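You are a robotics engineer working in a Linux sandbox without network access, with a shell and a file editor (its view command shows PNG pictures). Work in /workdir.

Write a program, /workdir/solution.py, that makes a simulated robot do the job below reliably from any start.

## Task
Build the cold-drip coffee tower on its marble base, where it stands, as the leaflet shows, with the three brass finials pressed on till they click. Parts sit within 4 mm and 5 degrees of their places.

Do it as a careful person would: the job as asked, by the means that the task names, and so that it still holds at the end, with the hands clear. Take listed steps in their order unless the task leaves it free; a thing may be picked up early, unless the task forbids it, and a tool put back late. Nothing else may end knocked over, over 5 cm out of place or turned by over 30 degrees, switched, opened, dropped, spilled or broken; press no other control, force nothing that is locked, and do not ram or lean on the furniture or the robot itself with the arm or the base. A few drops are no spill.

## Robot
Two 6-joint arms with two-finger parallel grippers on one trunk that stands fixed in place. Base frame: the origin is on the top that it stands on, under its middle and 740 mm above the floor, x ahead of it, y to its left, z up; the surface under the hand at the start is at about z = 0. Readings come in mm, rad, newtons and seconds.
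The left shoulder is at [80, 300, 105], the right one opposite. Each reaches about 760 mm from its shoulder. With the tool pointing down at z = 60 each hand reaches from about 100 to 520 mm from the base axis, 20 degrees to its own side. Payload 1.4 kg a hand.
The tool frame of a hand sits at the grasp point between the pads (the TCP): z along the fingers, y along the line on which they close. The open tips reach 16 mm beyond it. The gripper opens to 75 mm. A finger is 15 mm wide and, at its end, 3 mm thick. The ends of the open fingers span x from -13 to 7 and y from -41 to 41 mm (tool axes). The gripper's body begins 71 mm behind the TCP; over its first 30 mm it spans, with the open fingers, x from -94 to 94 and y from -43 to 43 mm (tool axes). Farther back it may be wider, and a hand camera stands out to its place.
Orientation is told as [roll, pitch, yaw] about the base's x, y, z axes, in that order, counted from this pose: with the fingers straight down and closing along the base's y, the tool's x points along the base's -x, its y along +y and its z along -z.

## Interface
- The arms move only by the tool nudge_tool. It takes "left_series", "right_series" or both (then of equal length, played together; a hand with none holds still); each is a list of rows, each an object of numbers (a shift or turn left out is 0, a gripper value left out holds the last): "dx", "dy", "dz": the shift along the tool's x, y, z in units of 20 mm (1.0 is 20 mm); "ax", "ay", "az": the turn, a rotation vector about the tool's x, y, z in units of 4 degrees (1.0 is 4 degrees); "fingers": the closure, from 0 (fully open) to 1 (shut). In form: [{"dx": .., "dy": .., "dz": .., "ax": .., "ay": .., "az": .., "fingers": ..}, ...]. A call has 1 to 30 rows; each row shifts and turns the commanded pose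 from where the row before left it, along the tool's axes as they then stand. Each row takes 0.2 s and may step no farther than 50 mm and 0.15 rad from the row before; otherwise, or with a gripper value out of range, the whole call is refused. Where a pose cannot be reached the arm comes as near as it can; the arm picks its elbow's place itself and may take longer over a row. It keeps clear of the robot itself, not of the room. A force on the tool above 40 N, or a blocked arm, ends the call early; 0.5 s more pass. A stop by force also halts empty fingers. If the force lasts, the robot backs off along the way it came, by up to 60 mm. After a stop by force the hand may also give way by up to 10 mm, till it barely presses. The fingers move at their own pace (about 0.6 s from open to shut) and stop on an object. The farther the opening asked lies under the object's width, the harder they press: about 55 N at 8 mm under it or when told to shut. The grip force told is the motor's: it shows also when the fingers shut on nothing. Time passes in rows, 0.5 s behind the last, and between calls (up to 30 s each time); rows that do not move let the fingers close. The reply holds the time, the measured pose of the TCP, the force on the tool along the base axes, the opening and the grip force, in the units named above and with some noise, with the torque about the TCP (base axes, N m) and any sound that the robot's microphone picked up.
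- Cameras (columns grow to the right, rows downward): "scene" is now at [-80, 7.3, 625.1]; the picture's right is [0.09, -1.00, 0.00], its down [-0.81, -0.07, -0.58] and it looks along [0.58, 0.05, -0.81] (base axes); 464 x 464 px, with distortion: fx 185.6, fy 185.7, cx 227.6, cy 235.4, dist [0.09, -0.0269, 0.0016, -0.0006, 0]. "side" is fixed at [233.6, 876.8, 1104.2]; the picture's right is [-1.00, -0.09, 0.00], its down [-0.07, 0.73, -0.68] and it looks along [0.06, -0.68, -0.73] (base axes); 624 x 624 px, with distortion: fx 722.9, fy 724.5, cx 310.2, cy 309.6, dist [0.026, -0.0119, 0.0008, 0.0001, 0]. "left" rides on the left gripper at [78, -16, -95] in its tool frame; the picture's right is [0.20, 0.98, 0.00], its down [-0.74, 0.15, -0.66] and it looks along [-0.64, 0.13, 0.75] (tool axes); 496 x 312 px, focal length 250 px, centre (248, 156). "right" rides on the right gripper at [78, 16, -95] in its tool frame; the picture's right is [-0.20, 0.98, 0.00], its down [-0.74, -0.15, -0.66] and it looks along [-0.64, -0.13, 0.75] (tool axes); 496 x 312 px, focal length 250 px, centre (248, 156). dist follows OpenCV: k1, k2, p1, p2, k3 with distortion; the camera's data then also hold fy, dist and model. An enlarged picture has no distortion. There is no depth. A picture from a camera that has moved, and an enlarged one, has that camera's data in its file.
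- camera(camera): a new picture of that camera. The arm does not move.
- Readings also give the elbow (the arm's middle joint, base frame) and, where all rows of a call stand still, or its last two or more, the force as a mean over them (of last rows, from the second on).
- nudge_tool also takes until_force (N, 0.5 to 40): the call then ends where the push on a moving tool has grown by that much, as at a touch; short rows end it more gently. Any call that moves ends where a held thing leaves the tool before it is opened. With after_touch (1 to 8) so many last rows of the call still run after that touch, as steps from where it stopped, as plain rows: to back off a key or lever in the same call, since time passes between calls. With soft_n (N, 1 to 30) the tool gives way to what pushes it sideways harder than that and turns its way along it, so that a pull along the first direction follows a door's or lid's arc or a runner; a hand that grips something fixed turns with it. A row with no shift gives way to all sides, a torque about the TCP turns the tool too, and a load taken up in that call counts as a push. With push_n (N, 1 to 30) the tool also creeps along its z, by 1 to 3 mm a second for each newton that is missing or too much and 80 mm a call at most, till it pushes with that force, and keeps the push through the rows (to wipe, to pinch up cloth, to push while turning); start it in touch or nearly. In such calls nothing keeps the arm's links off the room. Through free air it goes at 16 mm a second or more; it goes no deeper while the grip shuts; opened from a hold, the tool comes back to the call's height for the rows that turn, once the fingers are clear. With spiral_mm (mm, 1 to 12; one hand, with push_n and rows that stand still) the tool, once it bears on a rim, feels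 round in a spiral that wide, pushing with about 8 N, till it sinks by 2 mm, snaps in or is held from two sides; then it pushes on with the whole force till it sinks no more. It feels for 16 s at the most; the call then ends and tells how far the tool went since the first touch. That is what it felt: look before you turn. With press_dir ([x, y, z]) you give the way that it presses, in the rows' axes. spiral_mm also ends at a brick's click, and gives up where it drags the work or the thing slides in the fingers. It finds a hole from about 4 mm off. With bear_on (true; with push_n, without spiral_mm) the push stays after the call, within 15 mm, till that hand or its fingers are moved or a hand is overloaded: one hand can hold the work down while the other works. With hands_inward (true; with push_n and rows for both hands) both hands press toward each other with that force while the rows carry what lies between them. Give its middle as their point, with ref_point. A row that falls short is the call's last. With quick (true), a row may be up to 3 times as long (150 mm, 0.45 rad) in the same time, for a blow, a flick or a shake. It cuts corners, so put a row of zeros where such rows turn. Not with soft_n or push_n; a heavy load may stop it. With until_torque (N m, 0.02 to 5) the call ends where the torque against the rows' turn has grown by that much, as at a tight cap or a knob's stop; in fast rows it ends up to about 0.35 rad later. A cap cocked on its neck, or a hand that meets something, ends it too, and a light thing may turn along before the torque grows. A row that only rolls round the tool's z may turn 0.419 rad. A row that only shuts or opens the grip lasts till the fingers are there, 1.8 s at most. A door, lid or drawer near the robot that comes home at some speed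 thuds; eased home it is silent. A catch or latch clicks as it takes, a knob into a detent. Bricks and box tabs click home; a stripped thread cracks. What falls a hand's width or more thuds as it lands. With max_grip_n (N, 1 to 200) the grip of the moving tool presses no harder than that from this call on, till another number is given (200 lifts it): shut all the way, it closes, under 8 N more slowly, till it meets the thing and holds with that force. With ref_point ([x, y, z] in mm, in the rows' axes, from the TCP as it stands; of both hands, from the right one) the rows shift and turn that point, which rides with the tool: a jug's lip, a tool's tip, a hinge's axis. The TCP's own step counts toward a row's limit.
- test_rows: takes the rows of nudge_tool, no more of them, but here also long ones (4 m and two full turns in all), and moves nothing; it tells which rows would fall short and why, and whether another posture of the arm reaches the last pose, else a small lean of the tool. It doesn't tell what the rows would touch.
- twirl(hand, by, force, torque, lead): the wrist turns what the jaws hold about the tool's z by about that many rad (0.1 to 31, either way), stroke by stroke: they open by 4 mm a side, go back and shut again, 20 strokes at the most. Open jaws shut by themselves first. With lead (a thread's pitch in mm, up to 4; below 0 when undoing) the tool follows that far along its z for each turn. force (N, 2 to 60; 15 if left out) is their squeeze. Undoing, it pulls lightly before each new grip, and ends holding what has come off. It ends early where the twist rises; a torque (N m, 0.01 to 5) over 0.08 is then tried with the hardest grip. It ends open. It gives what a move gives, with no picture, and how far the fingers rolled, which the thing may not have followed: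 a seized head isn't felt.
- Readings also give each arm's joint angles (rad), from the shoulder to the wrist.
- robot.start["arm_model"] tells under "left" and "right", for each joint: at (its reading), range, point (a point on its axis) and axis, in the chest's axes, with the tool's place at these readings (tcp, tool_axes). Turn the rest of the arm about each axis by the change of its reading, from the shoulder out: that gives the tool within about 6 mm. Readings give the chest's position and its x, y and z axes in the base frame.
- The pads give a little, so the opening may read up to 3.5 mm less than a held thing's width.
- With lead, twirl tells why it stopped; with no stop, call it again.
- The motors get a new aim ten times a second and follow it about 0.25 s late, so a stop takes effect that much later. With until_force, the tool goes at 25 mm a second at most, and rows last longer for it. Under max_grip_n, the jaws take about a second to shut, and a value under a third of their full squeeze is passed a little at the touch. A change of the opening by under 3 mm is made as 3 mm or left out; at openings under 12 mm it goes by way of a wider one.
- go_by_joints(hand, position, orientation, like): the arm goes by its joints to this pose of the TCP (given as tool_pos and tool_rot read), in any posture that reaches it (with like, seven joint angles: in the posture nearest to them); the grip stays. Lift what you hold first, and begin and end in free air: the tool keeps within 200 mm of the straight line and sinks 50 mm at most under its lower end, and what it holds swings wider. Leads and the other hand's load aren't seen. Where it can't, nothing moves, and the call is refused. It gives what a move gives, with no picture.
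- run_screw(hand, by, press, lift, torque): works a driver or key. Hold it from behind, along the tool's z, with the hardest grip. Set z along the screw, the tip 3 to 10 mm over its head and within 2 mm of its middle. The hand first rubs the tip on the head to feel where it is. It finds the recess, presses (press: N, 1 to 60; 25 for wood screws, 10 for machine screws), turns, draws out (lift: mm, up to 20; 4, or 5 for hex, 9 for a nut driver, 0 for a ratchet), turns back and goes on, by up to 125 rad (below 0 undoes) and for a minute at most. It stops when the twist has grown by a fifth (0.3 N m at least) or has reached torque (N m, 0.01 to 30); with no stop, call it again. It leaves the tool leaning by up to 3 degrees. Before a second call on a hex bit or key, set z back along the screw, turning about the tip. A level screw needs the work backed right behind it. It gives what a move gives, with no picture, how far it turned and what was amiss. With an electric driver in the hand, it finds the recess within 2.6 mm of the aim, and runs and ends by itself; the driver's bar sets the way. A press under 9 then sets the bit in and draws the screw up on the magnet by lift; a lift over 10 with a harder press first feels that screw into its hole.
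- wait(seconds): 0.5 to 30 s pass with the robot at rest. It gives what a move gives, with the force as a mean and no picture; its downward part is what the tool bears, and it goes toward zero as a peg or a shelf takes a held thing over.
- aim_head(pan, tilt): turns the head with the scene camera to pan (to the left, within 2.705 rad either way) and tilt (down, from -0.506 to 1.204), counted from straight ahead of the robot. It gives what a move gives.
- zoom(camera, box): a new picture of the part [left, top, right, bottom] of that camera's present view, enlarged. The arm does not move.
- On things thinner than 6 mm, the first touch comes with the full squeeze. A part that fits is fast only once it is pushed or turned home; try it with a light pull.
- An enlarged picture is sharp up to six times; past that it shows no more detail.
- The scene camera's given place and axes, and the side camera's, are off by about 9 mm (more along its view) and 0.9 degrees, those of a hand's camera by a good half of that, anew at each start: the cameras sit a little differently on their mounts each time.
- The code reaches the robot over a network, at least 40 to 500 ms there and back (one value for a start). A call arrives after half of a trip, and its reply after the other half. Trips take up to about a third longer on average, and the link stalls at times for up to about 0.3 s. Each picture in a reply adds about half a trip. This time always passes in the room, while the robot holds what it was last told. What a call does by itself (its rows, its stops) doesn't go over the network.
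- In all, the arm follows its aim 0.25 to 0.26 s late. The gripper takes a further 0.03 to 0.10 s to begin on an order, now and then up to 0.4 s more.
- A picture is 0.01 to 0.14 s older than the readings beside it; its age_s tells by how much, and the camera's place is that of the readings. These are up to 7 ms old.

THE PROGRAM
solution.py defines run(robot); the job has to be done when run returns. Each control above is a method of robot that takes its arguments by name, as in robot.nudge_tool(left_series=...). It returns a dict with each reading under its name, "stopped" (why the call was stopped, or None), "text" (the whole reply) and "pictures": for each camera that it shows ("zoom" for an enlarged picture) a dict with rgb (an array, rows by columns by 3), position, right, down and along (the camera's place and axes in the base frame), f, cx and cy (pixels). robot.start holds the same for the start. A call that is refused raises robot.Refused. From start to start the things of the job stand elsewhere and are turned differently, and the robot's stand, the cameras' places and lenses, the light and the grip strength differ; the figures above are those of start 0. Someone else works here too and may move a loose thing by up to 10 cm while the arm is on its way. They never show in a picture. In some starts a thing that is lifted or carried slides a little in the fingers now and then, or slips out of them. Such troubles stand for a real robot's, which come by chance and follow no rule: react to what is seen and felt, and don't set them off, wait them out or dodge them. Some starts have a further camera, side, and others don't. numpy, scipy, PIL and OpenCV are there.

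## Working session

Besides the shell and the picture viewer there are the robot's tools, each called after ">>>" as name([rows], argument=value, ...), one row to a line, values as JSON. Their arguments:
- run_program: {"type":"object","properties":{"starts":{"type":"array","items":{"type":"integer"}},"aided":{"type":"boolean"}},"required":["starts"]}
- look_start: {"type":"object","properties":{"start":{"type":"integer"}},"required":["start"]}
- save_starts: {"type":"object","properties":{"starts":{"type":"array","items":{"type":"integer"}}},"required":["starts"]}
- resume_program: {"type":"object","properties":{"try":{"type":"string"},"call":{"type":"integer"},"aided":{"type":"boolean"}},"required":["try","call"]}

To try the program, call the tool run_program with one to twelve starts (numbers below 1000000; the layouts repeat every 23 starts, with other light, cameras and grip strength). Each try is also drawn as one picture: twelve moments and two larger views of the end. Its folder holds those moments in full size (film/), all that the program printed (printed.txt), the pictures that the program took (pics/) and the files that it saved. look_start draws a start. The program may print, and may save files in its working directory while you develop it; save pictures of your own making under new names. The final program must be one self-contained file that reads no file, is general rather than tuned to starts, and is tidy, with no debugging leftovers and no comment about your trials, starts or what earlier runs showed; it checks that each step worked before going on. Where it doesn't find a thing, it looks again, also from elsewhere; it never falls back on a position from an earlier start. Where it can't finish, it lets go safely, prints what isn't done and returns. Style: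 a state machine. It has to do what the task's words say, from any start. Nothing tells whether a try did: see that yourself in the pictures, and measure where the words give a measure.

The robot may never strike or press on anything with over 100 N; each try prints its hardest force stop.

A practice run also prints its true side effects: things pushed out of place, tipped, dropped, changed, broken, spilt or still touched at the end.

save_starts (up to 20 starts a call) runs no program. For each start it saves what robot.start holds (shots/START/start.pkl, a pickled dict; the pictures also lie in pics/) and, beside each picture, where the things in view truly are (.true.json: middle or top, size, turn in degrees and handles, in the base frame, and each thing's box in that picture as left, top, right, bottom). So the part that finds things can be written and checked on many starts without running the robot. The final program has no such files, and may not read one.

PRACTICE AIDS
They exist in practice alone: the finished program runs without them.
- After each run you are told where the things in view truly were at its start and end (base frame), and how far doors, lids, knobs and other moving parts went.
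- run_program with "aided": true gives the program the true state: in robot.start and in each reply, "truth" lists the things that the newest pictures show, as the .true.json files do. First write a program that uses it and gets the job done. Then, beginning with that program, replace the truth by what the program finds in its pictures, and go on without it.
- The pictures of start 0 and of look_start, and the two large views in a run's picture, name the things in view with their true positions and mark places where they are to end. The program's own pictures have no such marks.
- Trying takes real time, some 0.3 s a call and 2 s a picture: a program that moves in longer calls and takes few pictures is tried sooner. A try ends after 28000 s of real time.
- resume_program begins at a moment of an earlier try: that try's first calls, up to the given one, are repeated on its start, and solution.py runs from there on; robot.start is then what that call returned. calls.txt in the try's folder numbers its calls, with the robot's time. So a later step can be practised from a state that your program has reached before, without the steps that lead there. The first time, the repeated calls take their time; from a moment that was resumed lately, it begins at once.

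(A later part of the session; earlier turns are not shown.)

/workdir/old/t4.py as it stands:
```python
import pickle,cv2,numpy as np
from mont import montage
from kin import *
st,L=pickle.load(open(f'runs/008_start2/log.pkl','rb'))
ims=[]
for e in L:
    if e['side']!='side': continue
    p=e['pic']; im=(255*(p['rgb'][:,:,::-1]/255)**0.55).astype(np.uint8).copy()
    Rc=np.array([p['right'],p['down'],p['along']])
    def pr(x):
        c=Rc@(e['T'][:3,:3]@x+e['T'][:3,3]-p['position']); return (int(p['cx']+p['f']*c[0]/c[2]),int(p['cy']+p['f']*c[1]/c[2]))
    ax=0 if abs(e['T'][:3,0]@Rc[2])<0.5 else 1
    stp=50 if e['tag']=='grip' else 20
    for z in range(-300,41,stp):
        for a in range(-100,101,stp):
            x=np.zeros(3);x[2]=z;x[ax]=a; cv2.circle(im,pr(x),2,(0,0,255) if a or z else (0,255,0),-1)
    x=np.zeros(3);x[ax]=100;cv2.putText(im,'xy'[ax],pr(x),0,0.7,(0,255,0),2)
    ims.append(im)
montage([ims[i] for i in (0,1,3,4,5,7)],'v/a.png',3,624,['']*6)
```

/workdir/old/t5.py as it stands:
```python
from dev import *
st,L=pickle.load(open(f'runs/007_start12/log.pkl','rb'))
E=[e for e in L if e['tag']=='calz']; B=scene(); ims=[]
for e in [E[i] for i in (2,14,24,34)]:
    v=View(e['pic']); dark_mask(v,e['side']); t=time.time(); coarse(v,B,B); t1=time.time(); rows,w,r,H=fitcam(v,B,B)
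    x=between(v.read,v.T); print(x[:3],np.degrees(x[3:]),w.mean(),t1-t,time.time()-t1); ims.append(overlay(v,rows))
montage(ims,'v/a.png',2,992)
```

```bash
cd /workdir && cat src/c_arm.py src/d_view.py
```

```text
# -------------------------------------------------------------------------------------------------------- arms

SHOULDER_OUT, SHOULDER_UP, UPPER_ARM, FOREARM, FOREARM_BEND, WRIST_LINK = 20, 105, 264, 252.24, 0.2402, 74
TOOL_OFFSET = np.array([44, 0, 166.3])
JOINT_LOW = np.array([-1.9, -1.536, 0.3, -1.536, -1.536, -2.059])
JOINT_HIGH = np.array([1.9, 2.059, 3.054, 1.536, 1.536, 2.059])
FULL_OPENING = 75

FINGER_SPHERES = np.array([
    (5, 14, 2), (-5, 14, 2), (4.5, 8, 2.5), (-9, 8, 2.5), (4, 1, 3), (-5, 1, 3), (-14, 1, 3), (3, -8, 4), (-10, -8, 4),
    (-22, -8, 4), (2, -18, 6), (-14, -18, 6), (-29, -18, 6), (0, -31, 9), (-20, -31, 9), (-38, -31, 9), (-2, -46, 13),
    (-28, -46, 13), (-52, -46, 11), (-4, -61, 15), (-35, -61, 15), (-64, -61, 13), (-88, -63, 12)], float)
PALM_SPHERES = np.array([(x, y, -81, 14) for x in (-89, -68, -47, -26, -5) for y in (-32, -11, 11, 32)]
                        + [(-44, 0, z, 35) for z in (-112, -140, -170)], float)
FINGER_EDGE = np.array([(6.9, 27.2, -58), (7, 7.7, -10.5), (7, 2.95, 16), (7, 0.1, 16), (-6.1, 0.1, 16),
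                        (-48.9, 2, -34.1)])
FINGER_PLANES = np.array([(1, 0, 0, 7.7), (0, 0, 1, 17), (0, 0, -1, 71), (-0.751, 0, 0.66, 17.5),
                          (-0.34, 0, 0.94, 22), (0, -1, -0.04, -0.2), (0, 1, 0.33, 9.5)])
PALM_PLANES = np.array([(1, 0, 0, 9), (-1, 0, 0, 104), (0, 1, 0, 47), (0, -1, 0, 47), (0, 0, 1, -52), (0, 0, -1, 92)])


def chain(q):
    """Shoulder, elbow, wrist, the wrist link's frame and the tool's pose, seen from the arm's foot."""
    swivel = turn(2, q[..., 0])

    def link(length, pitch):
        return length * (np.sin(pitch)[..., None] * swivel[..., 0] + np.cos(pitch)[..., None] * UP)

    pitch = q[..., 1:4].sum(-1)
    shoulder = SHOULDER_OUT * swivel[..., 0] + SHOULDER_UP * UP
    elbow = shoulder + link(UPPER_ARM, q[..., 1])
    wrist = elbow + link(FOREARM, q[..., 1] + q[..., 2] - FOREARM_BEND)
    knuckle = pose(wrist + link(WRIST_LINK, pitch), swivel @ turn(1, pitch))
    return shoulder, elbow, wrist, knuckle, knuckle @ pose(R=turn(0, q[..., 4]) @ turn(2, q[..., 5])) @ pose(TOOL_OFFSET)


def unchain(T):
    """The joint angles for tool poses seen from the arm's foot; beyond reach the elbow is out of its range."""
    x, y, z = np.moveaxis(T[..., :3, 3] - T[..., :3, :3] @ TOOL_OFFSET, -1, 0)
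    swivel = np.arctan2(y, x)
    R = turn(2, -swivel) @ T[..., :3, :3]
    pitch = (np.arctan2(R[..., 0, 2], R[..., 2, 2]) + math.pi / 2) % (2 * math.pi) - math.pi / 2
    out = np.hypot(x, y) - SHOULDER_OUT - WRIST_LINK * np.sin(pitch)
    up = z - SHOULDER_UP - WRIST_LINK * np.cos(pitch)
    fold = np.arccos(np.clip((out ** 2 + up ** 2 - UPPER_ARM ** 2 - FOREARM ** 2) / (2 * UPPER_ARM * FOREARM), -1, 1))
    lean = np.arctan2(out, up) - np.arctan2(FOREARM * np.sin(fold), UPPER_ARM + FOREARM * np.cos(fold))
    return np.stack([swivel, lean, fold + FOREARM_BEND, pitch - lean - fold - FOREARM_BEND,
                     -np.arcsin(np.clip(R[..., 1, 2], -1, 1)), np.arctan2(R[..., 1, 0], R[..., 1, 1])], -1)


def slack(q):
    """How far joint angles keep from the nearest limit; an arm near full stretch counts as near a limit."""
    room = np.minimum(q - JOINT_LOW, JOINT_HIGH - q)
    return np.minimum(room.min(-1), 0.4 * (q[..., 2] - 0.45))


def weight_torques(q):
    """The torque (N m) of the arm's own weight about the shoulder, the elbow and the wrist's first two joints."""
    shoulder, elbow, wrist, knuckle, tool = chain(q)
    masses = [(1.2, (shoulder + elbow) / 2), (0.9, (elbow + wrist) / 2), (0.45, along(knuckle, -15)),
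              (0.9, knuckle[..., :3, 3] + 54 * tool[..., :3, 2])]
    joints = [(shoulder, 1), (elbow, 1), (wrist, 1), (knuckle[..., :3, 3], 0)]
    return np.stack([sum(np.sum(np.cross(centre - pivot, -9.81e-3 * mass * UP) * knuckle[..., :3, axis], -1)
                         for mass, centre in masses[i:]) for i, (pivot, axis) in enumerate(joints)], -1)


def inside_hull(planes, eye, points):
    """Whether the lines from the eye to the points cut the convex solid with normal . x <= offset for all planes."""
    room = planes[:, 3] - planes[:, :3] @ eye
    rate = (points - eye) @ planes[:, :3].T
    with np.errstate(divide='ignore', invalid='ignore'):
        t = room / rate
    return np.where(rate < 0, t, 0).max(1, initial=0) < np.where(rate >= 0, t, 1).min(1, initial=1)


class Arm:
    """One arm: its readings, and the errors that turn them into its true pose.

    The errors are the twist of its mount, the offsets of its joints, their give under the arm's weight and
    the play at the wrist, which changes with every move.
    """
    MOUNT, OFFSETS, GIVE, PLAY = slice(0, 6), slice(6, 12), slice(12, 16), slice(16, 22)
    USUAL_ERRORS = np.r_[0, 0, 0, 0, -0.8 * DEG, 0, np.zeros(6), np.array([0.05, 0.1, 0.2, 1]) * DEG, np.zeros(6)]
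    ERROR_SIZES = np.r_[10, 4, 3, np.array([0.4, 0.5, 0.3, 0.5, 0.5, 0.5, 3, 3, 3, 0.05, 0.1, 0.25, 0.7]) * DEG,
                        0.6, 0.6, 0.6, np.full(3, 0.18 * DEG)]

    def __init__(self, side):
        self.side = side
        sign = 1 if side == 'left' else -1
        self.foot = pose((60, 300 * sign, 0))
        self.errors = self.USUAL_ERRORS.copy()
        axes = [(0.203 * sign, 0.9792, 0), (-0.7386, 0.1532 * sign, -0.6565), (-0.6428, 0.1332 * sign, 0.7543)]
        self.camera_mount = pose((78, -16 * sign, -95), Rotation.from_matrix(np.transpose(axes)).as_matrix())
        stick = np.linspace((-10, 0, -121, 11), (62, -13 * sign, -110, 11), 5)
        self.bulk = np.vstack([PALM_SPHERES, stick, (81, -16 * sign, -105, 21)])
        self.q = self.reading = self.command = self.force = None
        self.opening = FULL_OPENING
        self.slots = self.camera = self.fingers = self.held = None

    def read(self, reply):
        turned = Rotation.from_euler('xyz', reply[f'{self.side}_tool_rot']).as_matrix()
        self.reading = pose(reply[f'{self.side}_tool_pos'], turned @ DOWNWARD)
        self.q = unchain(inverse(self.foot) @ self.reading)
        self.opening = reply[f'{self.side}_finger_gap']
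        self.force = np.array(reply.get(f'{self.side}_mean force', reply[f'{self.side}_ft_force']), float)

    def nominal(self, q):
        return self.foot @ chain(q)[-1]

    def bends(self, q, errors):
        give = errors[..., self.GIVE] * weight_torques(q)
        return errors[..., self.OFFSETS] + np.pad(give, [(0, 0)] * (give.ndim - 1) + [(1, 1)])

    def frames(self, q, errors=None):
        """The arm's true mount and, seen from it, its chain at these readings."""
        errors = self.errors if errors is None else errors
        return twist(self.foot, errors[..., self.MOUNT]), chain(q + self.bends(q, errors))

    def tool(self, q=None, errors=None):
        """The true pose of the tool at these readings."""
        errors = self.errors if errors is None else errors
        mount, links = self.frames(self.q if q is None else q, errors)
        return twist(mount @ links[-1] @ pose(-TOOL_OFFSET), errors[..., self.PLAY]) @ pose(TOOL_OFFSET)

    def joints(self, T):
        """The readings at which the tool truly has these poses."""
        T = twist(T @ pose(-TOOL_OFFSET), -self.errors[self.PLAY]) @ pose(TOOL_OFFSET)
        true = unchain(inverse(twist(self.foot, self.errors[self.MOUNT])) @ T)
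        return true - self.bends(true - self.errors[self.OFFSETS], self.errors)

    def sensitivity(self):
        """The twist of the tool for each of the errors: 6 x 22."""
        nudges = np.diag(self.ERROR_SIZES * 1e-3)
        return between(self.tool(), self.tool(errors=self.errors + nudges)).T / (self.ERROR_SIZES * 1e-3)

    def hand_spheres(self, opening):
        """Spheres (x, y, z, radius) in the tool's frame that fill the hand and its camera."""
        x, z, radius = FINGER_SPHERES.T
        y = opening / 2 + 0.03 * (16 - z) + radius
        return np.vstack([np.c_[x, y, z, radius], np.c_[x, -y, z, radius], self.bulk])

    def link_spheres(self, q):
        """Centres and radii of spheres that fill the wrist, the forearm and, the last six, the upper arm."""
        mount, (shoulder, elbow, wrist, knuckle, _) = self.frames(q)
        s = np.linspace(0, 1, 6)[:, None]
        links = [a[..., None, :] * (1 - s) + b[..., None, :] * s for a, b in ((wrist, elbow), (elbow, shoulder))]
        motors = apply(knuckle, np.array([(-62, 0, -14), (0, 0, -35)], float))
        return apply(mount, np.concatenate([motors] + links, -2)), np.r_[50, 42, np.full(6, 46), np.full(6, 40)]

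    def hides(self, eye, points, own):
        """Which points the arm hides from the eye; own tells that the eye is the arm's own camera."""
        tool = self.tool()
        local_eye, local = apply(inverse(tool), eye[None])[0], apply(inverse(tool), points)
        hidden = inside_hull(PALM_PLANES, local_eye, local)
        for mirror in ([1, 1, 1], [1, -1, 1]):
            shift = [0, self.opening / 2, 0]
            hidden |= inside_hull(FINGER_PLANES, local_eye * mirror - shift, local * mirror - shift)
        if not own:
            centres, radii = self.link_spheres(self.q)
            centres, radii = np.vstack([centres, apply(tool, self.bulk[:, :3])]) - eye, np.r_[radii, self.bulk[:, 3]]
            rays = points - eye
            nearest = np.clip(rays @ centres.T / np.sum(rays * rays, 1)[:, None], 0, 1)
            hidden |= (norm(nearest[..., None] * rays[:, None] - centres) < radii).any(1)
        return hidden


def finger_kind(opening):
    edge = FINGER_EDGE + [0, opening / 2, 0]
    return Kind('fingers', [Wire(edge), Wire(edge * [1, -1, 1])])


# ---------------------------------------------------------------------------------------------------- pictures

OPPONENT_COLOURS = np.array([[0.33, 0.34, 0.33], [0.7, 0, -0.7], [-0.5, 1, -0.5]], np.float32)


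class View:
    """One picture of a hand camera, with the readings that go with it."""

    def __init__(self, arm, readings, picture):
        self.arm, self.readings, self.picture, self.pose = arm, readings, picture, arm.camera.pose
        self.rgb = cv2.GaussianBlur(picture['rgb'].astype(np.float32), (0, 0), 0.7)
        self.image = self.rgb @ OPPONENT_COLOURS.T
        self.size = np.array(self.image.shape[1::-1])
        self.focal, self.centre = picture['f'], np.array([picture['cx'], picture['cy']]) - 0.5
        self.grain = max(0.6, float(np.median(norm(self.image[:, 2:] - self.image[:, :-2]))) / 2)
        self.maps = {}

    @property
    def eye(self):
        return self.pose[:3, 3]

    def project(self, points):
        """Pixels and depths of points."""
        local = (points - self.eye) @ self.pose[:3, :3]
        return self.centre + self.focal * local[..., :2] / np.maximum(local[..., 2:], 1), local[..., 2]

    def rays(self, pixels):
        return np.c_[(pixels - self.centre) / self.focal, np.ones(len(pixels))] @ self.pose[:3, :3].T

    def frames(self, points, border=3):
        pixels, depth = self.project(points)
        return (depth > 15) & (pixels > border).all(-1) & (pixels < self.size - 1 - border).all(-1)

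    def flow(self, points):
        """Pixels moved for each mm that the points move: n x 2 x 3."""
        axes, (pixels, depth) = self.pose[:3, :3].T, self.project(points)
        return (self.focal * axes[:2] - (pixels - self.centre)[:, :, None] * axes[2]) / depth[:, None, None]

    def peaks(self, pixels, normals, reach):
        """The offsets and strengths of the edges that cross the lines along the normals."""
        steps = np.arange(-reach - 2, reach + 3)
        lines = pixels[:, None] + steps[:, None] * normals[:, None]
        aside = (normals[:, ::-1] * [1, -1])[:, None]
        colours = np.mean([cv2.remap(self.image, (lines + k * aside).astype(np.float32), None, cv2.INTER_LINEAR,
                                     borderMode=cv2.BORDER_REPLICATE) for k in (-2, -0.7, 0.7, 2)], 0)
        slope = norm(colours[:, 2:] - colours[:, :-2]) / 2
        before, here, after = slope[:, :-2], slope[:, 1:-1], slope[:, 2:]
        top = (here > before) & (here >= after)
        offsets = steps[2:-2] + np.where(top, (before - after) / np.minimum(2 * (before - 2 * here + after), -1e-6), 0)
        return offsets, top * here ** 4 / (here ** 4 + (1.8 * self.grain) ** 4) * np.minimum(here / 20, 1) ** 0.4

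    def edge_maps(self, blur):
        """For eight directions, how much more edge there is at each pixel than round about it."""
        if not self.maps:
            dx, dy = (cv2.Sobel(self.image, cv2.CV_32F, k, 1 - k, scale=1 / 8) for k in (1, 0))
            slopes = [norm(math.cos(a) * dx + math.sin(a) * dy) for a in np.arange(8) * math.pi / 8]
            edges = [np.maximum(slopes[k] - 1.5 * slopes[k - 4], 0) ** 2 for k in range(8)]
            self.maps[0] = [edge / (edge + (1.8 * self.grain) ** 2) for edge in edges]
        if blur not in self.maps:
            maps = [cv2.GaussianBlur(edge, (0, 0), blur) for edge in self.maps[0]]
            maps = [edge - cv2.blur(edge, (8 * blur + 7,) * 2) for edge in maps]
            self.maps[blur] = np.pad(np.array(maps, np.float16), ((0, 0), (1, 1), (1, 1)))
        return self.maps[blur]

    def lookup(self, maps, layers, pixels):
        """Values of maps that have an empty border, which stands for all that is outside the picture."""
        x, y = np.moveaxis(np.clip(pixels + 1.5, 0, self.size + 1).astype(np.int32), -1, 0)
        return maps[layers, y, x].astype(np.float32)


def direction_layers(normals):
    return np.rint(np.arctan2(normals[..., 1], normals[..., 0]) * 8 / math.pi).astype(int) % 8


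class Outline:
    """The edge points that a thing of this kind and pose shows in a view, and how they move with its twist."""

    def __init__(self, view, kind, T, hidden, pitch=5):
        local_eye = apply(inverse(T), view.eye[None])[0]
        rows = kind.edges(local_eye, pitch / view.focal)
        rows = rows[view.frames(apply(T, rows[:, :3]))]
        rows = rows[~kind.hides(local_eye, rows[:, :3])]
        rows = rows[~hidden(apply(T, rows[:, :3]))]
        self.view, self.points = view, apply(T, rows[:, :3])
        self.pixels, depth = view.project(self.points)
        self.scale = view.focal / depth
        flow = view.flow(self.points)
        tangents = unit(np.einsum('nij,nj->ni', flow, rows[:, 3:] @ T[:3, :3].T))
        self.normals = tangents[:, ::-1] * [-1, 1]
        self.drift = flow @ motion(self.points, T[:3, 3])
        self.jacobian = np.einsum('ni,nij->nj', self.normals, self.drift)

    def __len__(self):
        return len(self.points)

    def doubt(self, covariance):
        """How many pixels the edges may be off."""
        return math.sqrt(np.mean(np.sum(self.jacobian @ covariance * self.jacobian, 1)))

    def search(self, covariance):
        """The twist, among those that the covariance allows, that lays the outline best on the picture's edges."""
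        chance = np.random.default_rng(0)
        root, layers = np.linalg.cholesky(covariance), direction_layers(self.normals)
        doubt = self.doubt(covariance)
        best, width = np.zeros((1, 6)), 1.4
        while width * doubt > 1.5:
            blur = int(2 ** np.clip(round(math.log2(width * doubt / 6)), 0, 3))
            tries = best[chance.integers(len(best), size=1500)] + width * chance.standard_normal((1500, 6))
            tries[:len(best)] = best
            pixels = self.pixels + np.tensordot(tries @ root.T, self.drift, (1, 2))
            score = self.view.lookup(self.view.edge_maps(blur), layers, pixels).mean(1)
            best = tries[np.argsort(np.sum(tries ** 2, 1) * 0.004 * score.max() - score)[:20]]
            width *= 0.45
        return root @ best[0]

    def equations(self, peaks, step, looseness):
        """Information matrix and vector for the twist, and the edges' support, when the outline moves by step."""
        offsets, strengths = peaks
        noise = np.hypot(0.8, 0.15 * self.scale)
        near = strengths * np.exp(-0.5 * ((offsets - (self.jacobian @ step)[:, None]) / (looseness * noise)[:, None]) ** 2)
        total = near.sum(1)
        found, belief = np.sum(near * offsets, 1) / np.maximum(total, 1e-9), total / (total + 0.12)
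        weighted = self.jacobian.T * (belief / noise ** 2 * min(1, 60 / len(self)))
        return weighted @ self.jacobian, weighted @ found, belief.mean()

    def peaks(self, looseness):
        return self.view.peaks(self.pixels, self.normals, int(3 * looseness * math.hypot(0.8, 0.15 * self.scale.max())) + 1)


@dataclass
class Fit:
    """The twist that lays a thing on its edges in pictures, as information about that twist."""
    step: np.ndarray
    information: np.ndarray
    evidence: np.ndarray
    support: float
    count: int


def fit_edges(sights, kind, T, covariance, step):
    """Fits a thing's pose to its edges. sights pairs each view with a test for hidden points; None if too few show."""
    prior = np.linalg.inv(covariance)
    for looseness in (2.5, 1.6, 1, 1):
        outlines = [Outline(view, kind, twist(T, step), hidden) for view, hidden in sights]
        outlines = [outline for outline in outlines if len(outline) > 11]
        if not outlines:
            return None
        peaks, extra = [outline.peaks(looseness) for outline in outlines], np.zeros(6)
        counts = [len(outline) for outline in outlines]
        for _ in range(3):
            matrices, vectors, supports = zip(*(o.equations(p, extra, looseness) for o, p in zip(outlines, peaks)))
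            information, evidence = sum(matrices), sum(vectors)
            extra = np.linalg.solve(information + prior, evidence - prior @ step)
        evidence = evidence + information @ step
        step = step + extra
    return Fit(step, information, evidence, np.average(supports, weights=counts), sum(counts))
```

```bash
cd /workdir && cat src/e_world.py src/g_paths.py src/h_hands.py
```

```text
# ------------------------------------------------------------------------------------------------- world model

class Body:
    """A thing with a pose: in the base frame, or in the tool's frame while an arm holds it."""

    def __init__(self, kind, local, slots):
        self.kind, self.local, self.slots, self.holder = kind, local, slots, None
        self.support = None

    @property
    def pose(self):
        return self.holder.tool() @ self.local if self.holder else self.local

    @property
    def middle(self):
        return along(self.pose, self.kind.height / 2)


class World:
    """A Kalman filter over the errors of both arms and the poses of all things."""
    MODEL_ERROR = spread(0.15, 0.1 * DEG)
    LEAST_SUPPORT = 0.4

    def __init__(self, reply):
        self.arms, self.things, self.bodies = [Arm('left'), Arm('right')], [], []
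        self.covariance = np.zeros((0, 0))
        self.base = self.mat = None
        self.surveyed = False
        for arm in self.arms:
            arm.read(reply)
            arm.slots = self.new_slots(np.diag(arm.ERROR_SIZES ** 2))
            arm.camera = self.new_body(None, arm.camera_mount, spread(4.5, 0.45 * DEG), holder=arm)
            arm.fingers = self.new_body(None, pose(), spread(0.01, 1e-5), holder=arm)

    def new_slots(self, covariance):
        self.covariance = block_diag(self.covariance, covariance)
        return np.arange(len(self.covariance) - len(covariance), len(self.covariance))

    def new_body(self, kind, T, covariance, **ties):
        body = Body(kind, T, self.new_slots(covariance))
        self.bodies.append(body)
        self.put(body, T, covariance, **ties)
        return body

    def add(self, kind, T, covariance, anchor=None):
        self.things.append(self.new_body(kind, T, covariance, anchor=anchor))
        return self.things[-1]

    def put(self, body, T, covariance, holder=None, anchor=None):
        """Gives a body a new pose, known that well in its holder's frame, from its anchor or else on its own."""
        tie = np.zeros((6, len(self.covariance)))
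        if anchor:
            tie = transfer(anchor.pose[:3, 3], T[:3, 3]) @ self.sensitivity(anchor)
        body.local, body.holder = T, holder
        shared = tie @ self.covariance
        self.covariance[body.slots], self.covariance[:, body.slots] = shared, shared.T
        self.covariance[np.ix_(body.slots, body.slots)] = shared @ tie.T + covariance

    def loosen(self, body, covariance):
        self.covariance[np.ix_(body.slots, body.slots)] += covariance

    def other(self, arm):
        return self.arms[arm is self.arms[0]]

    def read(self, reply):
        """Takes in new readings; as far as an arm has moved, its play is no longer known."""
        for arm in self.arms:
            before = arm.q
            arm.read(reply)
            kept = math.exp(-max(norm(arm.q - before) - 0.004, 0) / 0.15)
            play = arm.slots[arm.PLAY]
            arm.errors[arm.PLAY] *= kept
            self.covariance[play] *= kept
            self.covariance[:, play] *= kept
            self.covariance[play, play] += (1 - kept ** 2) * arm.ERROR_SIZES[arm.PLAY] ** 2

    def sensitivity(self, body):
        """The twist of a body in the base frame for each of the filter's unknowns."""
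        matrix = np.zeros((6, len(self.covariance)))
        matrix[:, body.slots] = np.eye(6)
        if body.holder:
            tool = body.holder.tool()
            matrix[:, body.slots] = block_diag(tool[:3, :3], tool[:3, :3])
            matrix[:, body.holder.slots] = transfer(tool[:3, 3], body.pose[:3, 3]) @ body.holder.sensitivity()
        return matrix

    def relative(self, body, observer):
        """The same for the twist of a body as another body sees it."""
        return self.sensitivity(body) - transfer(observer.pose[:3, 3], body.pose[:3, 3]) @ self.sensitivity(observer)

    def correct(self, matrix, information, evidence):
        """The filter's update for information about matrix @ unknowns."""
        shared = self.covariance @ matrix.T
        gain = shared @ np.linalg.inv(np.eye(len(matrix)) + information @ matrix @ shared)
        change = gain @ evidence
        self.covariance -= gain @ information @ shared.T
        self.covariance = (self.covariance + self.covariance.T) / 2
        for arm in self.arms:
            arm.errors += change[arm.slots]
        for body in self.bodies:
            body.local = twist(body.local, change[body.slots])

    def hidden_test(self, view, target=None):
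        """A function that tells which points the arms and the things other than the target hide in this view."""
        hiders = [(thing.kind, inverse(thing.pose)) for thing in self.things if thing is not target]

        def hidden(points):
            result = self.other(view.arm).hides(view.eye, points, own=False)
            if target is not view.arm.fingers:
                result |= view.arm.hides(view.eye, points, own=True)
            for kind, T in hiders:
                result |= kind.hides(apply(T, view.eye[None])[0], apply(T, points))
            return result
        return hidden

    def measure(self, view, body):
        """Corrects the filter by a body's edges. Returns their support, or None where too little of it shows."""
        view.pose = view.arm.camera.pose
        T, hidden = body.pose, self.hidden_test(view, body)
        outline = Outline(view, body.kind, T, hidden)
        if len(outline) < 12:
            return None
        matrix = self.relative(body, view.arm.camera)
        covariance = matrix @ self.covariance @ matrix.T + self.MODEL_ERROR
        fit = fit_edges([(view, hidden)], body.kind, T, covariance, outline.search(covariance))
        if fit is None:
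            return None
        if fit.support >= self.LEAST_SUPPORT:
            damping = np.linalg.inv(np.eye(6) + fit.information @ self.MODEL_ERROR)
            self.correct(matrix, damping @ fit.information, damping @ fit.evidence)
            view.pose = view.arm.camera.pose
        return fit.support

    def measure_fingers(self, view):
        view.arm.fingers.kind = finger_kind(view.arm.opening)
        return self.measure(view, view.arm.fingers)

    def observe(self, view, things):
        """Measures things in one view, those that fill most of it first. Returns the support for each that shows."""
        view.pose = view.arm.camera.pose
        sizes = {thing: len(Outline(view, thing.kind, thing.pose, self.hidden_test(view, thing), 10)) for thing in things}
        supports = {thing: self.measure(view, thing) for thing in sorted(things, key=sizes.get, reverse=True) if sizes[thing] > 5}
        return {thing: support for thing, support in supports.items() if support is not None}


# --------------------------------------------------------------------------------------------- keeping clear

FAR = 60
WAY_MARGIN = 18
JOINT_LEVERS = np.array([500, 450, 400, 250, 220, 130])
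# Boxes (least and greatest x, y, z) as seen from the mat: table, mat, wall, leaflet and the two bins.
ROOM = np.array([[(-2000, -2000, -500), (2000, 2000, -MAT_TOP)],
                 [(-146, -372, -50), (124, 372, 0)],
                 [(275, -2000, -50), (2000, 2000, 2000)],
                 [(35, -900, -50), (300, -388, 330)],
                 [(-600, -1000, -50), (50, -595, 140)],
                 [(-600, 680, -50), (50, 1100, 140)]], float)
# Until the parts are found, they may stand anywhere in these boxes.
UNSURVEYED = np.array([[(-2000, -2000, -500), (2000, 2000, 25)], [(220, -2000, 0), (2000, 2000, 155)]], float)
CAMERA_POLE = np.array([[0, 60, 0, 700, -10, 0]], float)
ARM_FOOT = np.array([[0, 42, 0, 120, 0, 0]], float)


def travel(a, b):
    """Roughly how far the hand moves between two sets of joint angles."""
    return norm((a - b) * JOINT_LEVERS)


def tube_rows(T, tubes):
    """Rows of centre, axis, middle radius, half wall, half height and rounding."""
    inner, outer, bottom, top, x, y = tubes.T
    middle = np.where(inner > 0, (inner + outer) / 2, 0)
    return np.c_[apply(T, np.c_[x, y, (bottom + top) / 2]), np.tile(T[:3, 2], (len(x), 1)),
                 middle, outer - middle, (top - bottom) / 2, 0 * x]


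def tube_distances(points, rows):
    offsets = [points[:, k, None] - rows[:, k] for k in range(3)]
    height = sum(offset * rows[:, 3 + k] for k, offset in enumerate(offsets))
    radius = np.sqrt(np.maximum(sum(offset * offset for offset in offsets) - height * height, 0))
    a, b = np.abs(radius - rows[:, 6]) - rows[:, 7], np.abs(height) - rows[:, 8]
    return np.hypot(np.maximum(a, 0), np.maximum(b, 0)) + np.minimum(np.maximum(a, b), 0) - rows[:, 9]


class Obstacles:
    """All that one arm has to keep clear of. moved gives things other poses than their own, or None to leave them out."""

    def __init__(self, world, arm, moved=None, other_arm=True):
        self.arm = arm
        poses = {thing: thing.pose for thing in world.things if thing.holder is not arm} | (moved or {})
        rows = [tube_rows(T, thing.kind.tubes) for thing, T in poses.items() if T is not None]
        rows += [tube_rows(pose(), CAMERA_POLE), tube_rows(world.other(arm).foot, ARM_FOOT)]
        if other_arm:
            other = world.other(arm)
            hand = other.hand_spheres(other.opening)[::2]
            centres, radii = other.link_spheres(other.q)
            centres, radii = np.vstack([centres, apply(other.tool(), hand[:, :3])]), np.r_[radii, hand[:, 3] + 10]
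            rows.append(np.c_[centres, np.zeros((len(radii), 6)), radii])
        self.rows = np.vstack(rows).astype(np.float32)
        self.site, self.boxes = (inverse(world.mat.pose), ROOM) if world.surveyed else (pose(), UNSURVEYED)

    def distance(self, points):
        """From points (... x n x 3) to the nearest obstacle; exact up to FAR."""
        shape, points = points.shape[:-1], points.reshape(-1, 3)
        local = apply(self.site, points).astype(np.float32)
        result = np.full(len(points), 2.0 * FAR, np.float32)
        for low, high in self.boxes.astype(np.float32):
            if (np.maximum(low - local.max(0), local.min(0) - high) < 2 * FAR).all():
                beyond = np.maximum(low - local, local - high)
                result = np.minimum(result, norm(np.maximum(beyond, 0)) + np.minimum(beyond.max(1), 0))
        for start in range(0, len(points), 1000):
            some = points[start:start + 1000].astype(np.float32)
            near = tube_distances(some.mean(0)[None], self.rows)[0] < norm(some - some.mean(0)).max() + FAR
            nearest = tube_distances(some, self.rows[near]).min(1, initial=2 * FAR)
            result[start:start + 1000] = np.minimum(result[start:start + 1000], nearest)
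        return result.reshape(shape)

    def clearance(self, q, opening, load=None):
        """The gap that the arm keeps at each row of joint angles; load holds spheres in the tool's frame."""
        spheres = self.arm.hand_spheres(opening)
        spheres = spheres if load is None else np.vstack([spheres, load])
        points = apply(self.arm.tool(q), spheres[:, :3])
        centres, radii = self.arm.link_spheres(q)
        gaps = self.distance(np.concatenate([points, centres], 1)) - np.r_[spheres[:, 3], radii]
        foot = tube_distances(points.reshape(-1, 3), tube_rows(self.arm.foot, ARM_FOOT)).reshape(len(q), -1)
        upper_arm = norm(points[:, ::3, None] - centres[:, None, -6:]).min(2) - radii[-1] - spheres[::3, 3]
        return np.minimum(np.c_[gaps, foot - spheres[:, 3], upper_arm].min(1), FAR)


def line(a, b):
    """Joint angles from a to b, some 8 mm apart."""
    return np.linspace(a, b, 2 + int(travel(a, b) / 8))


def route(clearance, start, goal):
    """Joint angles of a free way from start to goal, or None.

    The way keeps WAY_MARGIN off all things, less near an end that has less room. It is the shortest one over
    random postures, of which more are drawn for as long as none is free.
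    """
    ends = np.array([start, goal])
    room = clearance(ends)

    def free(q):
        needed = (room - 0.15 * np.abs(room) - 0.5 + 0.12 * travel(q[:, None], ends)).min(1)
        return clearance(q) >= np.minimum(needed, WAY_MARGIN)

    chance = np.random.default_rng(1)
    nodes, verdicts = ends, {}
    for _ in range(5):
        costs = travel(nodes[:, None], nodes) + 40
        for (i, j), passable in verdicts.items():
            costs[i, j] = costs[j, i] = costs[i, j] * passable
        for _ in range(120):
            before = dijkstra(costs, indices=1, return_predecessors=True)[1]
            way = [0]
            while way[-1] > 1 or len(way) == 1:
                way.append(before[way[-1]])
            if way[-1] != 1:
                break
            legs = list(zip(way[:-1], way[1:]))
            for i, j in legs:
                if (i, j) not in verdicts:
                    verdicts[i, j] = free(line(nodes[i], nodes[j])).all()
                if not verdicts[i, j]:
                    costs[i, j] = costs[j, i] = 0
                    break
            else:
                return np.vstack([line(nodes[i], nodes[j])[1:] for i, j in legs])
        share, width = chance.choice([0, 0, 0.5, 1, 1], (90, 1)), chance.choice([25, 60, 120], (90, 1))
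        drawn = start + share * (goal - start) + width * (chance.standard_normal((90, 6)) / JOINT_LEVERS + LIFTING)
        drawn = np.clip(drawn, JOINT_LOW + 0.06, JOINT_HIGH - 0.06)
        drawn = drawn[(slack(drawn) > 0.03) & free(drawn)]
        nodes = np.vstack([nodes, drawn[np.argsort(-clearance(drawn), kind='stable')[:30]]]) if len(drawn) else nodes
    return None


LIFTING = np.array([0, -2.2, 0.6, 0, 0, 0]) / 1000


def viewpoint(world, arm, target, size, distance, elevation, unlike=(), moved=None):
    """Joint angles from which the arm's camera sees a ball of this size well, and what that view costs; or None.

    The view is to be near the given distance and elevation and from another side than the points in unlike.
    """
    far, high, around, roll = grid(distance * np.array([0.75, 1, 1.3, 1.7]), np.arange(5, 80, 10) * DEG,
                                   np.arange(0, 360, 15) * DEG, np.arange(-90, 91, 30) * DEG)
    R = turn(2, around) @ turn(1, high + math.pi / 2) @ turn(2, roll + math.pi / 2)
    eyes = target - far[:, None] * R[..., 2]
    q = arm.joints(pose(eyes, R @ turn(0, -17 * DEG)) @ inverse(arm.camera.local))
    cost = 1.5 * np.abs(np.log(far / distance)) + 1.2 * np.abs(high - elevation) + travel(q, arm.q) / 1500
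    for point in unlike:
        cost += 2 * np.maximum(0.9 - angle_between(eyes - target, point - target), 0)
    order = [i for i in np.argsort(cost + 1e3 * (slack(q) < 0.06))[:500] if slack(q[i]) >= 0.06]
    if not order:
        return None
    q, eyes, R, cost = q[order], eyes[order], R[order], cost[order]
    room = Obstacles(world, arm).clearance(q, FULL_OPENING)
    cost = cost + np.maximum(40 - room, 0) / 30 + 1e3 * (room < 22)
    if world.surveyed:
        aims = target + 0.35 * size * (R[:, None, :, 0] * np.array([-1, -0.5, 0, 0.5, 1])[:, None])
        reach = unit(eyes[:, None] - aims)[:, :, None] * np.arange(0.6 * size + 8, 240, 11)[:, None]
        blocked = Obstacles(world, arm, moved).distance(aims[:, :, None] + reach).min(2) < 1
        cost = cost + 2.5 * blocked.mean(1)
    best = np.argmin(cost)
    return (q[best], cost[best]) if cost[best] < 100 else None


# ------------------------------------------------------------------------------------------------------ moving

class Setback(Exception):
    """A step did not go as planned; the job goes on from what is then seen."""


class Hands:
    """Moves the arms, works the fingers and takes pictures; all readings go into the world model."""

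    def __init__(self, robot, world):
        self.robot, self.world = robot, world
        self.heard, self.readings, self.settled = '', robot.start, False
        for arm in world.arms:
            arm.command = arm.q

    def call(self, control, **arguments):
        self.readings = reply = getattr(self.robot, control)(**arguments)
        self.settled = control == 'wait'
        self.world.read(reply)
        self.heard += ' '.join(str(value) for key, value in reply.items() if 'sound' in key or 'heard' in key)
        return reply

    def play(self, arm, commands, pause=0, **options):
        """Plays one row for each set of commanded joint angles. Tells whether all of them ran."""
        poses = arm.nominal(np.vstack([arm.command, commands]))
        steps = between(pose(), inverse(poses[:-1]) @ poses[1:]) / np.repeat([20, 4 * DEG], 3)
        rows = [dict(zip(('dx', 'dy', 'dz', 'ax', 'ay', 'az'), map(float, step))) for step in steps]
        rows += [{'dx': 0.0}] * pause
        for first in range(0, len(rows), 30):
            reply = self.call('nudge_tool', **{f'{arm.side}_series': rows[first:first + 30]}, **options)
            if reply['stopped'] or any('out of reach' in key for key in reply):
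                arm.command = arm.q
                return False
        arm.command = commands[-1]
        return True

    def go(self, arm, goal, without=()):
        """Takes the arm, with what it holds, to these joint angles by a free way; faster where there is more room."""
        obstacles = Obstacles(self.world, arm, dict.fromkeys(without))
        load = load_spheres(arm.held.kind, arm.held.local) if arm.held else None

        def clearance(q):
            return obstacles.clearance(q, arm.opening, load)

        way = route(clearance, arm.q, goal)
        if way is None:
            raise Setback(f'the {arm.side} arm has no free way')
        way = np.vstack([arm.q, way])
        fading = np.exp(-np.r_[0, np.cumsum(travel(way[1:], way[:-1]))] / 80)[:, None]
        way, pace = way + fading * (arm.command - arm.q), np.clip(clearance(way), 9, 45)
        poses, chosen = arm.nominal(way), [0]
        for i in range(1, len(way) - 1):
            step = between(poses[chosen[-1]], poses[i + 1])
            limit = min(pace[chosen[-1]:i + 2].min(), 12 + 0.5 * travel(way[i], goal), 12 * len(chosen))
            if norm(step[:3]) + 100 * norm(step[3:]) > limit or norm(step[3:]) > 0.13:
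                chosen.append(i)
        if not self.play(arm, way[chosen[1:] + [-1]], pause=1):
            raise Setback(f'the {arm.side} arm was stopped on its way')

    def slide(self, arm, T, pace=8, **options):
        """Moves the tool straight to a true pose, by pace mm a row. Tells whether nothing stopped it."""
        step = between(arm.tool(), T)
        count = max(1, math.ceil(norm(step[:3]) / pace), math.ceil(norm(step[3:]) / 0.05))
        way = arm.joints(twist(arm.tool(), np.linspace(0, 1, count + 1)[1:, None] * step)) + arm.command - arm.q
        return self.play(arm, np.clip(way, JOINT_LOW + 0.004, JOINT_HIGH - 0.004), **options)

    def set_fingers(self, arm, opening, **options):
        closure = float(np.clip(1 - opening / FULL_OPENING, 0, 1))
        self.call('nudge_tool', **{f'{arm.side}_series': [{'fingers': closure}]}, **options)

    def picture(self, arm, points=None):
        """A view from the arm's camera: all of it, or enlarged to what frames the points."""
        if not self.settled:
            self.call('wait', seconds=0.5)
        if points is not None:
            local = apply(inverse(arm.camera.pose), points)
            pixels = PICTURE_SIZE / 2 + FOCAL_LENGTH * local[:, :2] / np.maximum(local[:, 2:], 20)
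            low, high = np.clip([pixels.min(0), pixels.max(0)], 0, PICTURE_SIZE)
            half = PICTURE_SIZE / 2 * max(((high - low) / PICTURE_SIZE).max(), 0.2)
            if half[0] < 0.45 * PICTURE_SIZE[0]:
                middle = np.clip((low + high) / 2, half, PICTURE_SIZE - half)
                box = np.r_[middle - half, middle + half].clip(0).tolist()
                return View(arm, self.readings, self.robot.zoom(camera=arm.side, box=box)['pictures']['zoom'])
        return View(arm, self.readings, self.robot.camera(camera=arm.side)['pictures'][arm.side])


PICTURE_SIZE = np.array([496, 312])
FOCAL_LENGTH = 250


def load_spheres(kind, local):
    spheres = kind.spheres()
    return np.c_[apply(local, spheres[:, :3]), spheres[:, 3]]
```

```bash
cd /workdir && cat lib.py t4.py t5.py x1.py
```

```text
import glob,pickle,time,json,sys,os
exec(compile(''.join(open(f).read() for f in sorted(glob.glob('/workdir/src/*.py'))),'/workdir/_all.py','exec'))
open('/workdir/_all.py','w').write(''.join(open(f).read() for f in sorted(glob.glob('/workdir/src/*.py'))))
from mont import montage
np.set_printoptions(suppress=True,linewidth=170,precision=2)
def draw(world,view,things=None,scale=2,flip=True):
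    rgb=view.picture['rgb']
    im=cv2.resize((255*(rgb[:,:,::-1]/255)**0.7).astype(np.uint8),None,fx=scale,fy=scale,interpolation=cv2.INTER_CUBIC)
    for t in (world.things if things is None else things):
        o=Outline(view,t.kind,t.pose,world.hidden_test(view,t))
        for p in (o.pixels+0.5)*scale-0.5: cv2.circle(im,(int(p[0]*16),int(p[1]*16)),12,(0,255,0),-1,cv2.LINE_AA,4)
    return im[::-1,::-1].copy() if flip else im
from lib import *
DISC=Kind('disc',BASE.shape[:2],BASE.tubes[:1])
def truth(s):
    out=[]
    for n in('scene','side'):
        f=f'shots/{s}/pics/000_{n}.true.json'
        if os.path.exists(f): out=max(out,json.load(open(f))['things'],key=len)
    return out
NAMES={'long post':LONG_POST,'short post':SHORT_POST,'round shelf':SHELF,'carafe':CARAFE,'brew cup':CUP,'water tank':TANK,'filter disc':FILTER,'drip screen':SCREEN,'tank lid':LID,'brass finial':FINIAL}
def load(run):
    st,L=pickle.load(open(run+'/log.pkl','rb')); w=World(st); views=[]
    for s,_,r,p in L:
        w.read(r); views.append(View(w.arms[s=='right'],r,p))
    return w,views
RUNS=['runs/010_start4']+sorted(glob.glob('runs/011_*'))
if __name__=='__main__':
  out={}
  for run in RUNS:
    s=int(run.split('start')[1]); w,views=load(run); tr=truth(s); t0=time.time()
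    O=np.array([t for t in tr if t['name']=='short post'][0]['centre'][:2])+[52,142]
    for v in views[:2]+views[9:11]: w.read(v.readings); w.measure_fingers(v)
    base=w.add(DISC,pose((O[0]+80,O[1]-10,8)),spread(20,0.05*DEG,0.5,1*DEG)); sup=[]
    for v in views: w.read(v.readings); sup.append(w.measure(v,base) or 0); v.maps={}
    print(s,base.pose[:2,3]-O-[70,0],np.array(sup),round(time.time()-t0,1))
    base.kind=BASE; mat=w.add(MAT,base.pose,spread(2,0.01*DEG,0.1,0.2*DEG),anchor=base)
    for t in tr:
        if t['tilt']==0: K=NAMES[t['name']]; w.add(K,base.pose@pose(np.array(t['centre'])-[O[0]+70,O[1],8+K.height/2]),spread(1,0.3*DEG,0.5,1*DEG),anchor=base)
    for a in w.arms: w.covariance[a.slots,a.slots]+=(0.2*a.ERROR_SIZES)**2
    S={}
    for v in views:
        w.read(v.readings)
        for k,x in w.observe(v,w.things).items(): S.setdefault(k.kind.name,[]).append(x)
        v.maps={}
    print('   ',{k:round(float(np.mean(x)),2) for k,x in S.items()},round(time.time()-t0,1))
    print('   ',[((inverse(base.pose)@t.pose)[:3,3]).round(1).tolist() for t in w.things[1:4]],w.arms[0].errors[9:12]/DEG,w.arms[1].errors[9:12]/DEG)
    for v in views: v.rgb=v.image=None; v.picture=None
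    out[run]=([v.pose for v in views],[(t.kind.name,t.pose) for t in w.things],[(a.errors,a.camera.local) for a in w.arms])
  pickle.dump(out,open('cal.pkl','wb'))
from t4 import *
cal=pickle.load(open('cal.pkl','rb')); KN={k.name:k for k in (BASE,MAT,*NAMES.values())}
def ring(r,z,n=8): a=np.arange(n)*2*np.pi/n; return np.c_[r*np.cos(a),r*np.sin(a),0*a+z]
def axis(*z): return np.c_[np.zeros((len(z),2)),z]
S={'marble base':[('marble',np.vstack([ring(20,20),ring(74,20,12)]))],'long post':[('oak',axis(40,60,80,100)),('brass',axis(7,132))],'short post':[('walnut',axis(35,55,75,90))],
 'shelf':[('shelfw',ring(42,10))],'carafe':[('glass',axis(20,35,50)),('collar',ring(26,79))],'brew cup':[('amber',axis(45,60,75))],'water tank':[('blue',axis(45,60,75,90))],
 'filter disc':[('white',ring(15,3)),('knob',axis(40))],'drip screen':[('steel',ring(22,8))],'lid':[('lidw',ring(19,14))],'finial':[('fin',axis(10,18))],
 'mat':[('mat',np.c_[np.array(grid(np.arange(-130,111,20.),np.arange(-350,351,20.))).T,np.zeros(13*36)]),('table',np.c_[np.array(grid(np.r_[-230,-200,170,200.],np.arange(-250,351,20.))).T,np.zeros(4*31)-8])]}
F={}
for run in RUNS:
    w,views=load(run); poses,things,arms=cal[run]
    for a,(e,c) in zip(w.arms,arms): a.errors=e; a.camera.local=c
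    for n,T in things: w.add(KN[n],T,spread(1,1))
    s=int(run.split('start')[1]); O=np.array([t for t in truth(s) if t['name']=='short post'][0]['centre'][:2])+[52,142]
    for t in truth(s):
        if t['name']=='brass finial' and t['tilt']==84: w.add(FINIAL,things[0][1]@pose(np.array(t['centre'])-[O[0]+70,O[1],8],turn(2,t['yaw']*DEG+np.pi)@turn(1,84*DEG))@pose((0,0,-13)),spread(1,1))
    line_=[]
    for v,T in zip(views,poses):
        w.read(v.readings); v.pose=T; got={}
        for t in w.things:
            for m,P in S[t.kind.name]:
                P=apply(t.pose,P); ok=v.frames(P)&~w.hidden_test(v,t)(P)
                if m=='collar': ok&=np.sum((P-t.middle)*(v.eye-t.middle)*[1,1,0],1)>0
                u=np.rint(v.project(P[ok])[0]).astype(int); got.setdefault(m,[]).extend(v.rgb[u[:,1],u[:,0]])
        if len(got['mat'])<20: line_.append('-'); continue
        ref=np.median(got['mat'],0); line_.append('%d'%ref[1])
        if v is views[0] or v is views[9]: line_.append(str(np.log(ref[:2]/ref[1:])))
        for m,c in got.items():
            if c: c=np.log(np.array(c)+4)-np.log(ref+4); F.setdefault(m,[]).append(np.c_[c[:,0]-c[:,1],c[:,1]-c[:,2],c[:,1]])
    print(s,' '.join(line_))
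for m,c in F.items():
    c=np.vstack(c); p=np.percentile(c,[10,50,90],axis=0); print(f'{m:8s}',len(c),'R/G',p[:,0],'G/B',p[:,1],'L',p[:,2])
import pickle
def run(robot):
    w=World(robot.start); h=Hands(robot,w); log=[]
    def rest(arm): return arm.joints(arm.foot@pose((300,0,260),turn(1,-35*DEG)@DOWNWARD))
    for a in w.arms:
        h.set_fingers(a,30); h.slide(a,a.foot@pose((325,0,235),turn(1,-33*DEG)@DOWNWARD),pace=14); h.set_fingers(a,75)
    for a in w.arms:
        sg=1 if a.side=='left' else -1; eyes={}
        for spot,d,el in [((420,20*sg),330,55),((420,20*sg),330,55),((420,20*sg),330,40),((230,-100*sg),330,55),((230,120*sg),330,55),((330,280*sg),330,55),((540,170*sg),300,45),((540,350*sg),300,45),((540,350*sg),300,45)]:
            r=viewpoint(w,a,np.r_[spot,20.],100,d,el*DEG,eyes.get(spot,[]))
            try: h.go(a,r[0])
            except Setback as e: print('SETBACK',e,spot)
            eyes.setdefault(spot,[]).append(a.camera.pose[:3,3])
            v=h.picture(a); log.append((a.side,spot,v.readings,v.picture))
            d=between(a.nominal(r[0]),a.reading)
            if norm(d[:3])>5: print(a.side,spot,d[:3].round(1),(d[3:]/DEG).round(1))
        h.go(a,rest(a))
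    pickle.dump(({k:v for k,v in robot.start.items() if k!='pictures'},log),open('log.pkl','wb'))
    print(v.readings['time'])
```

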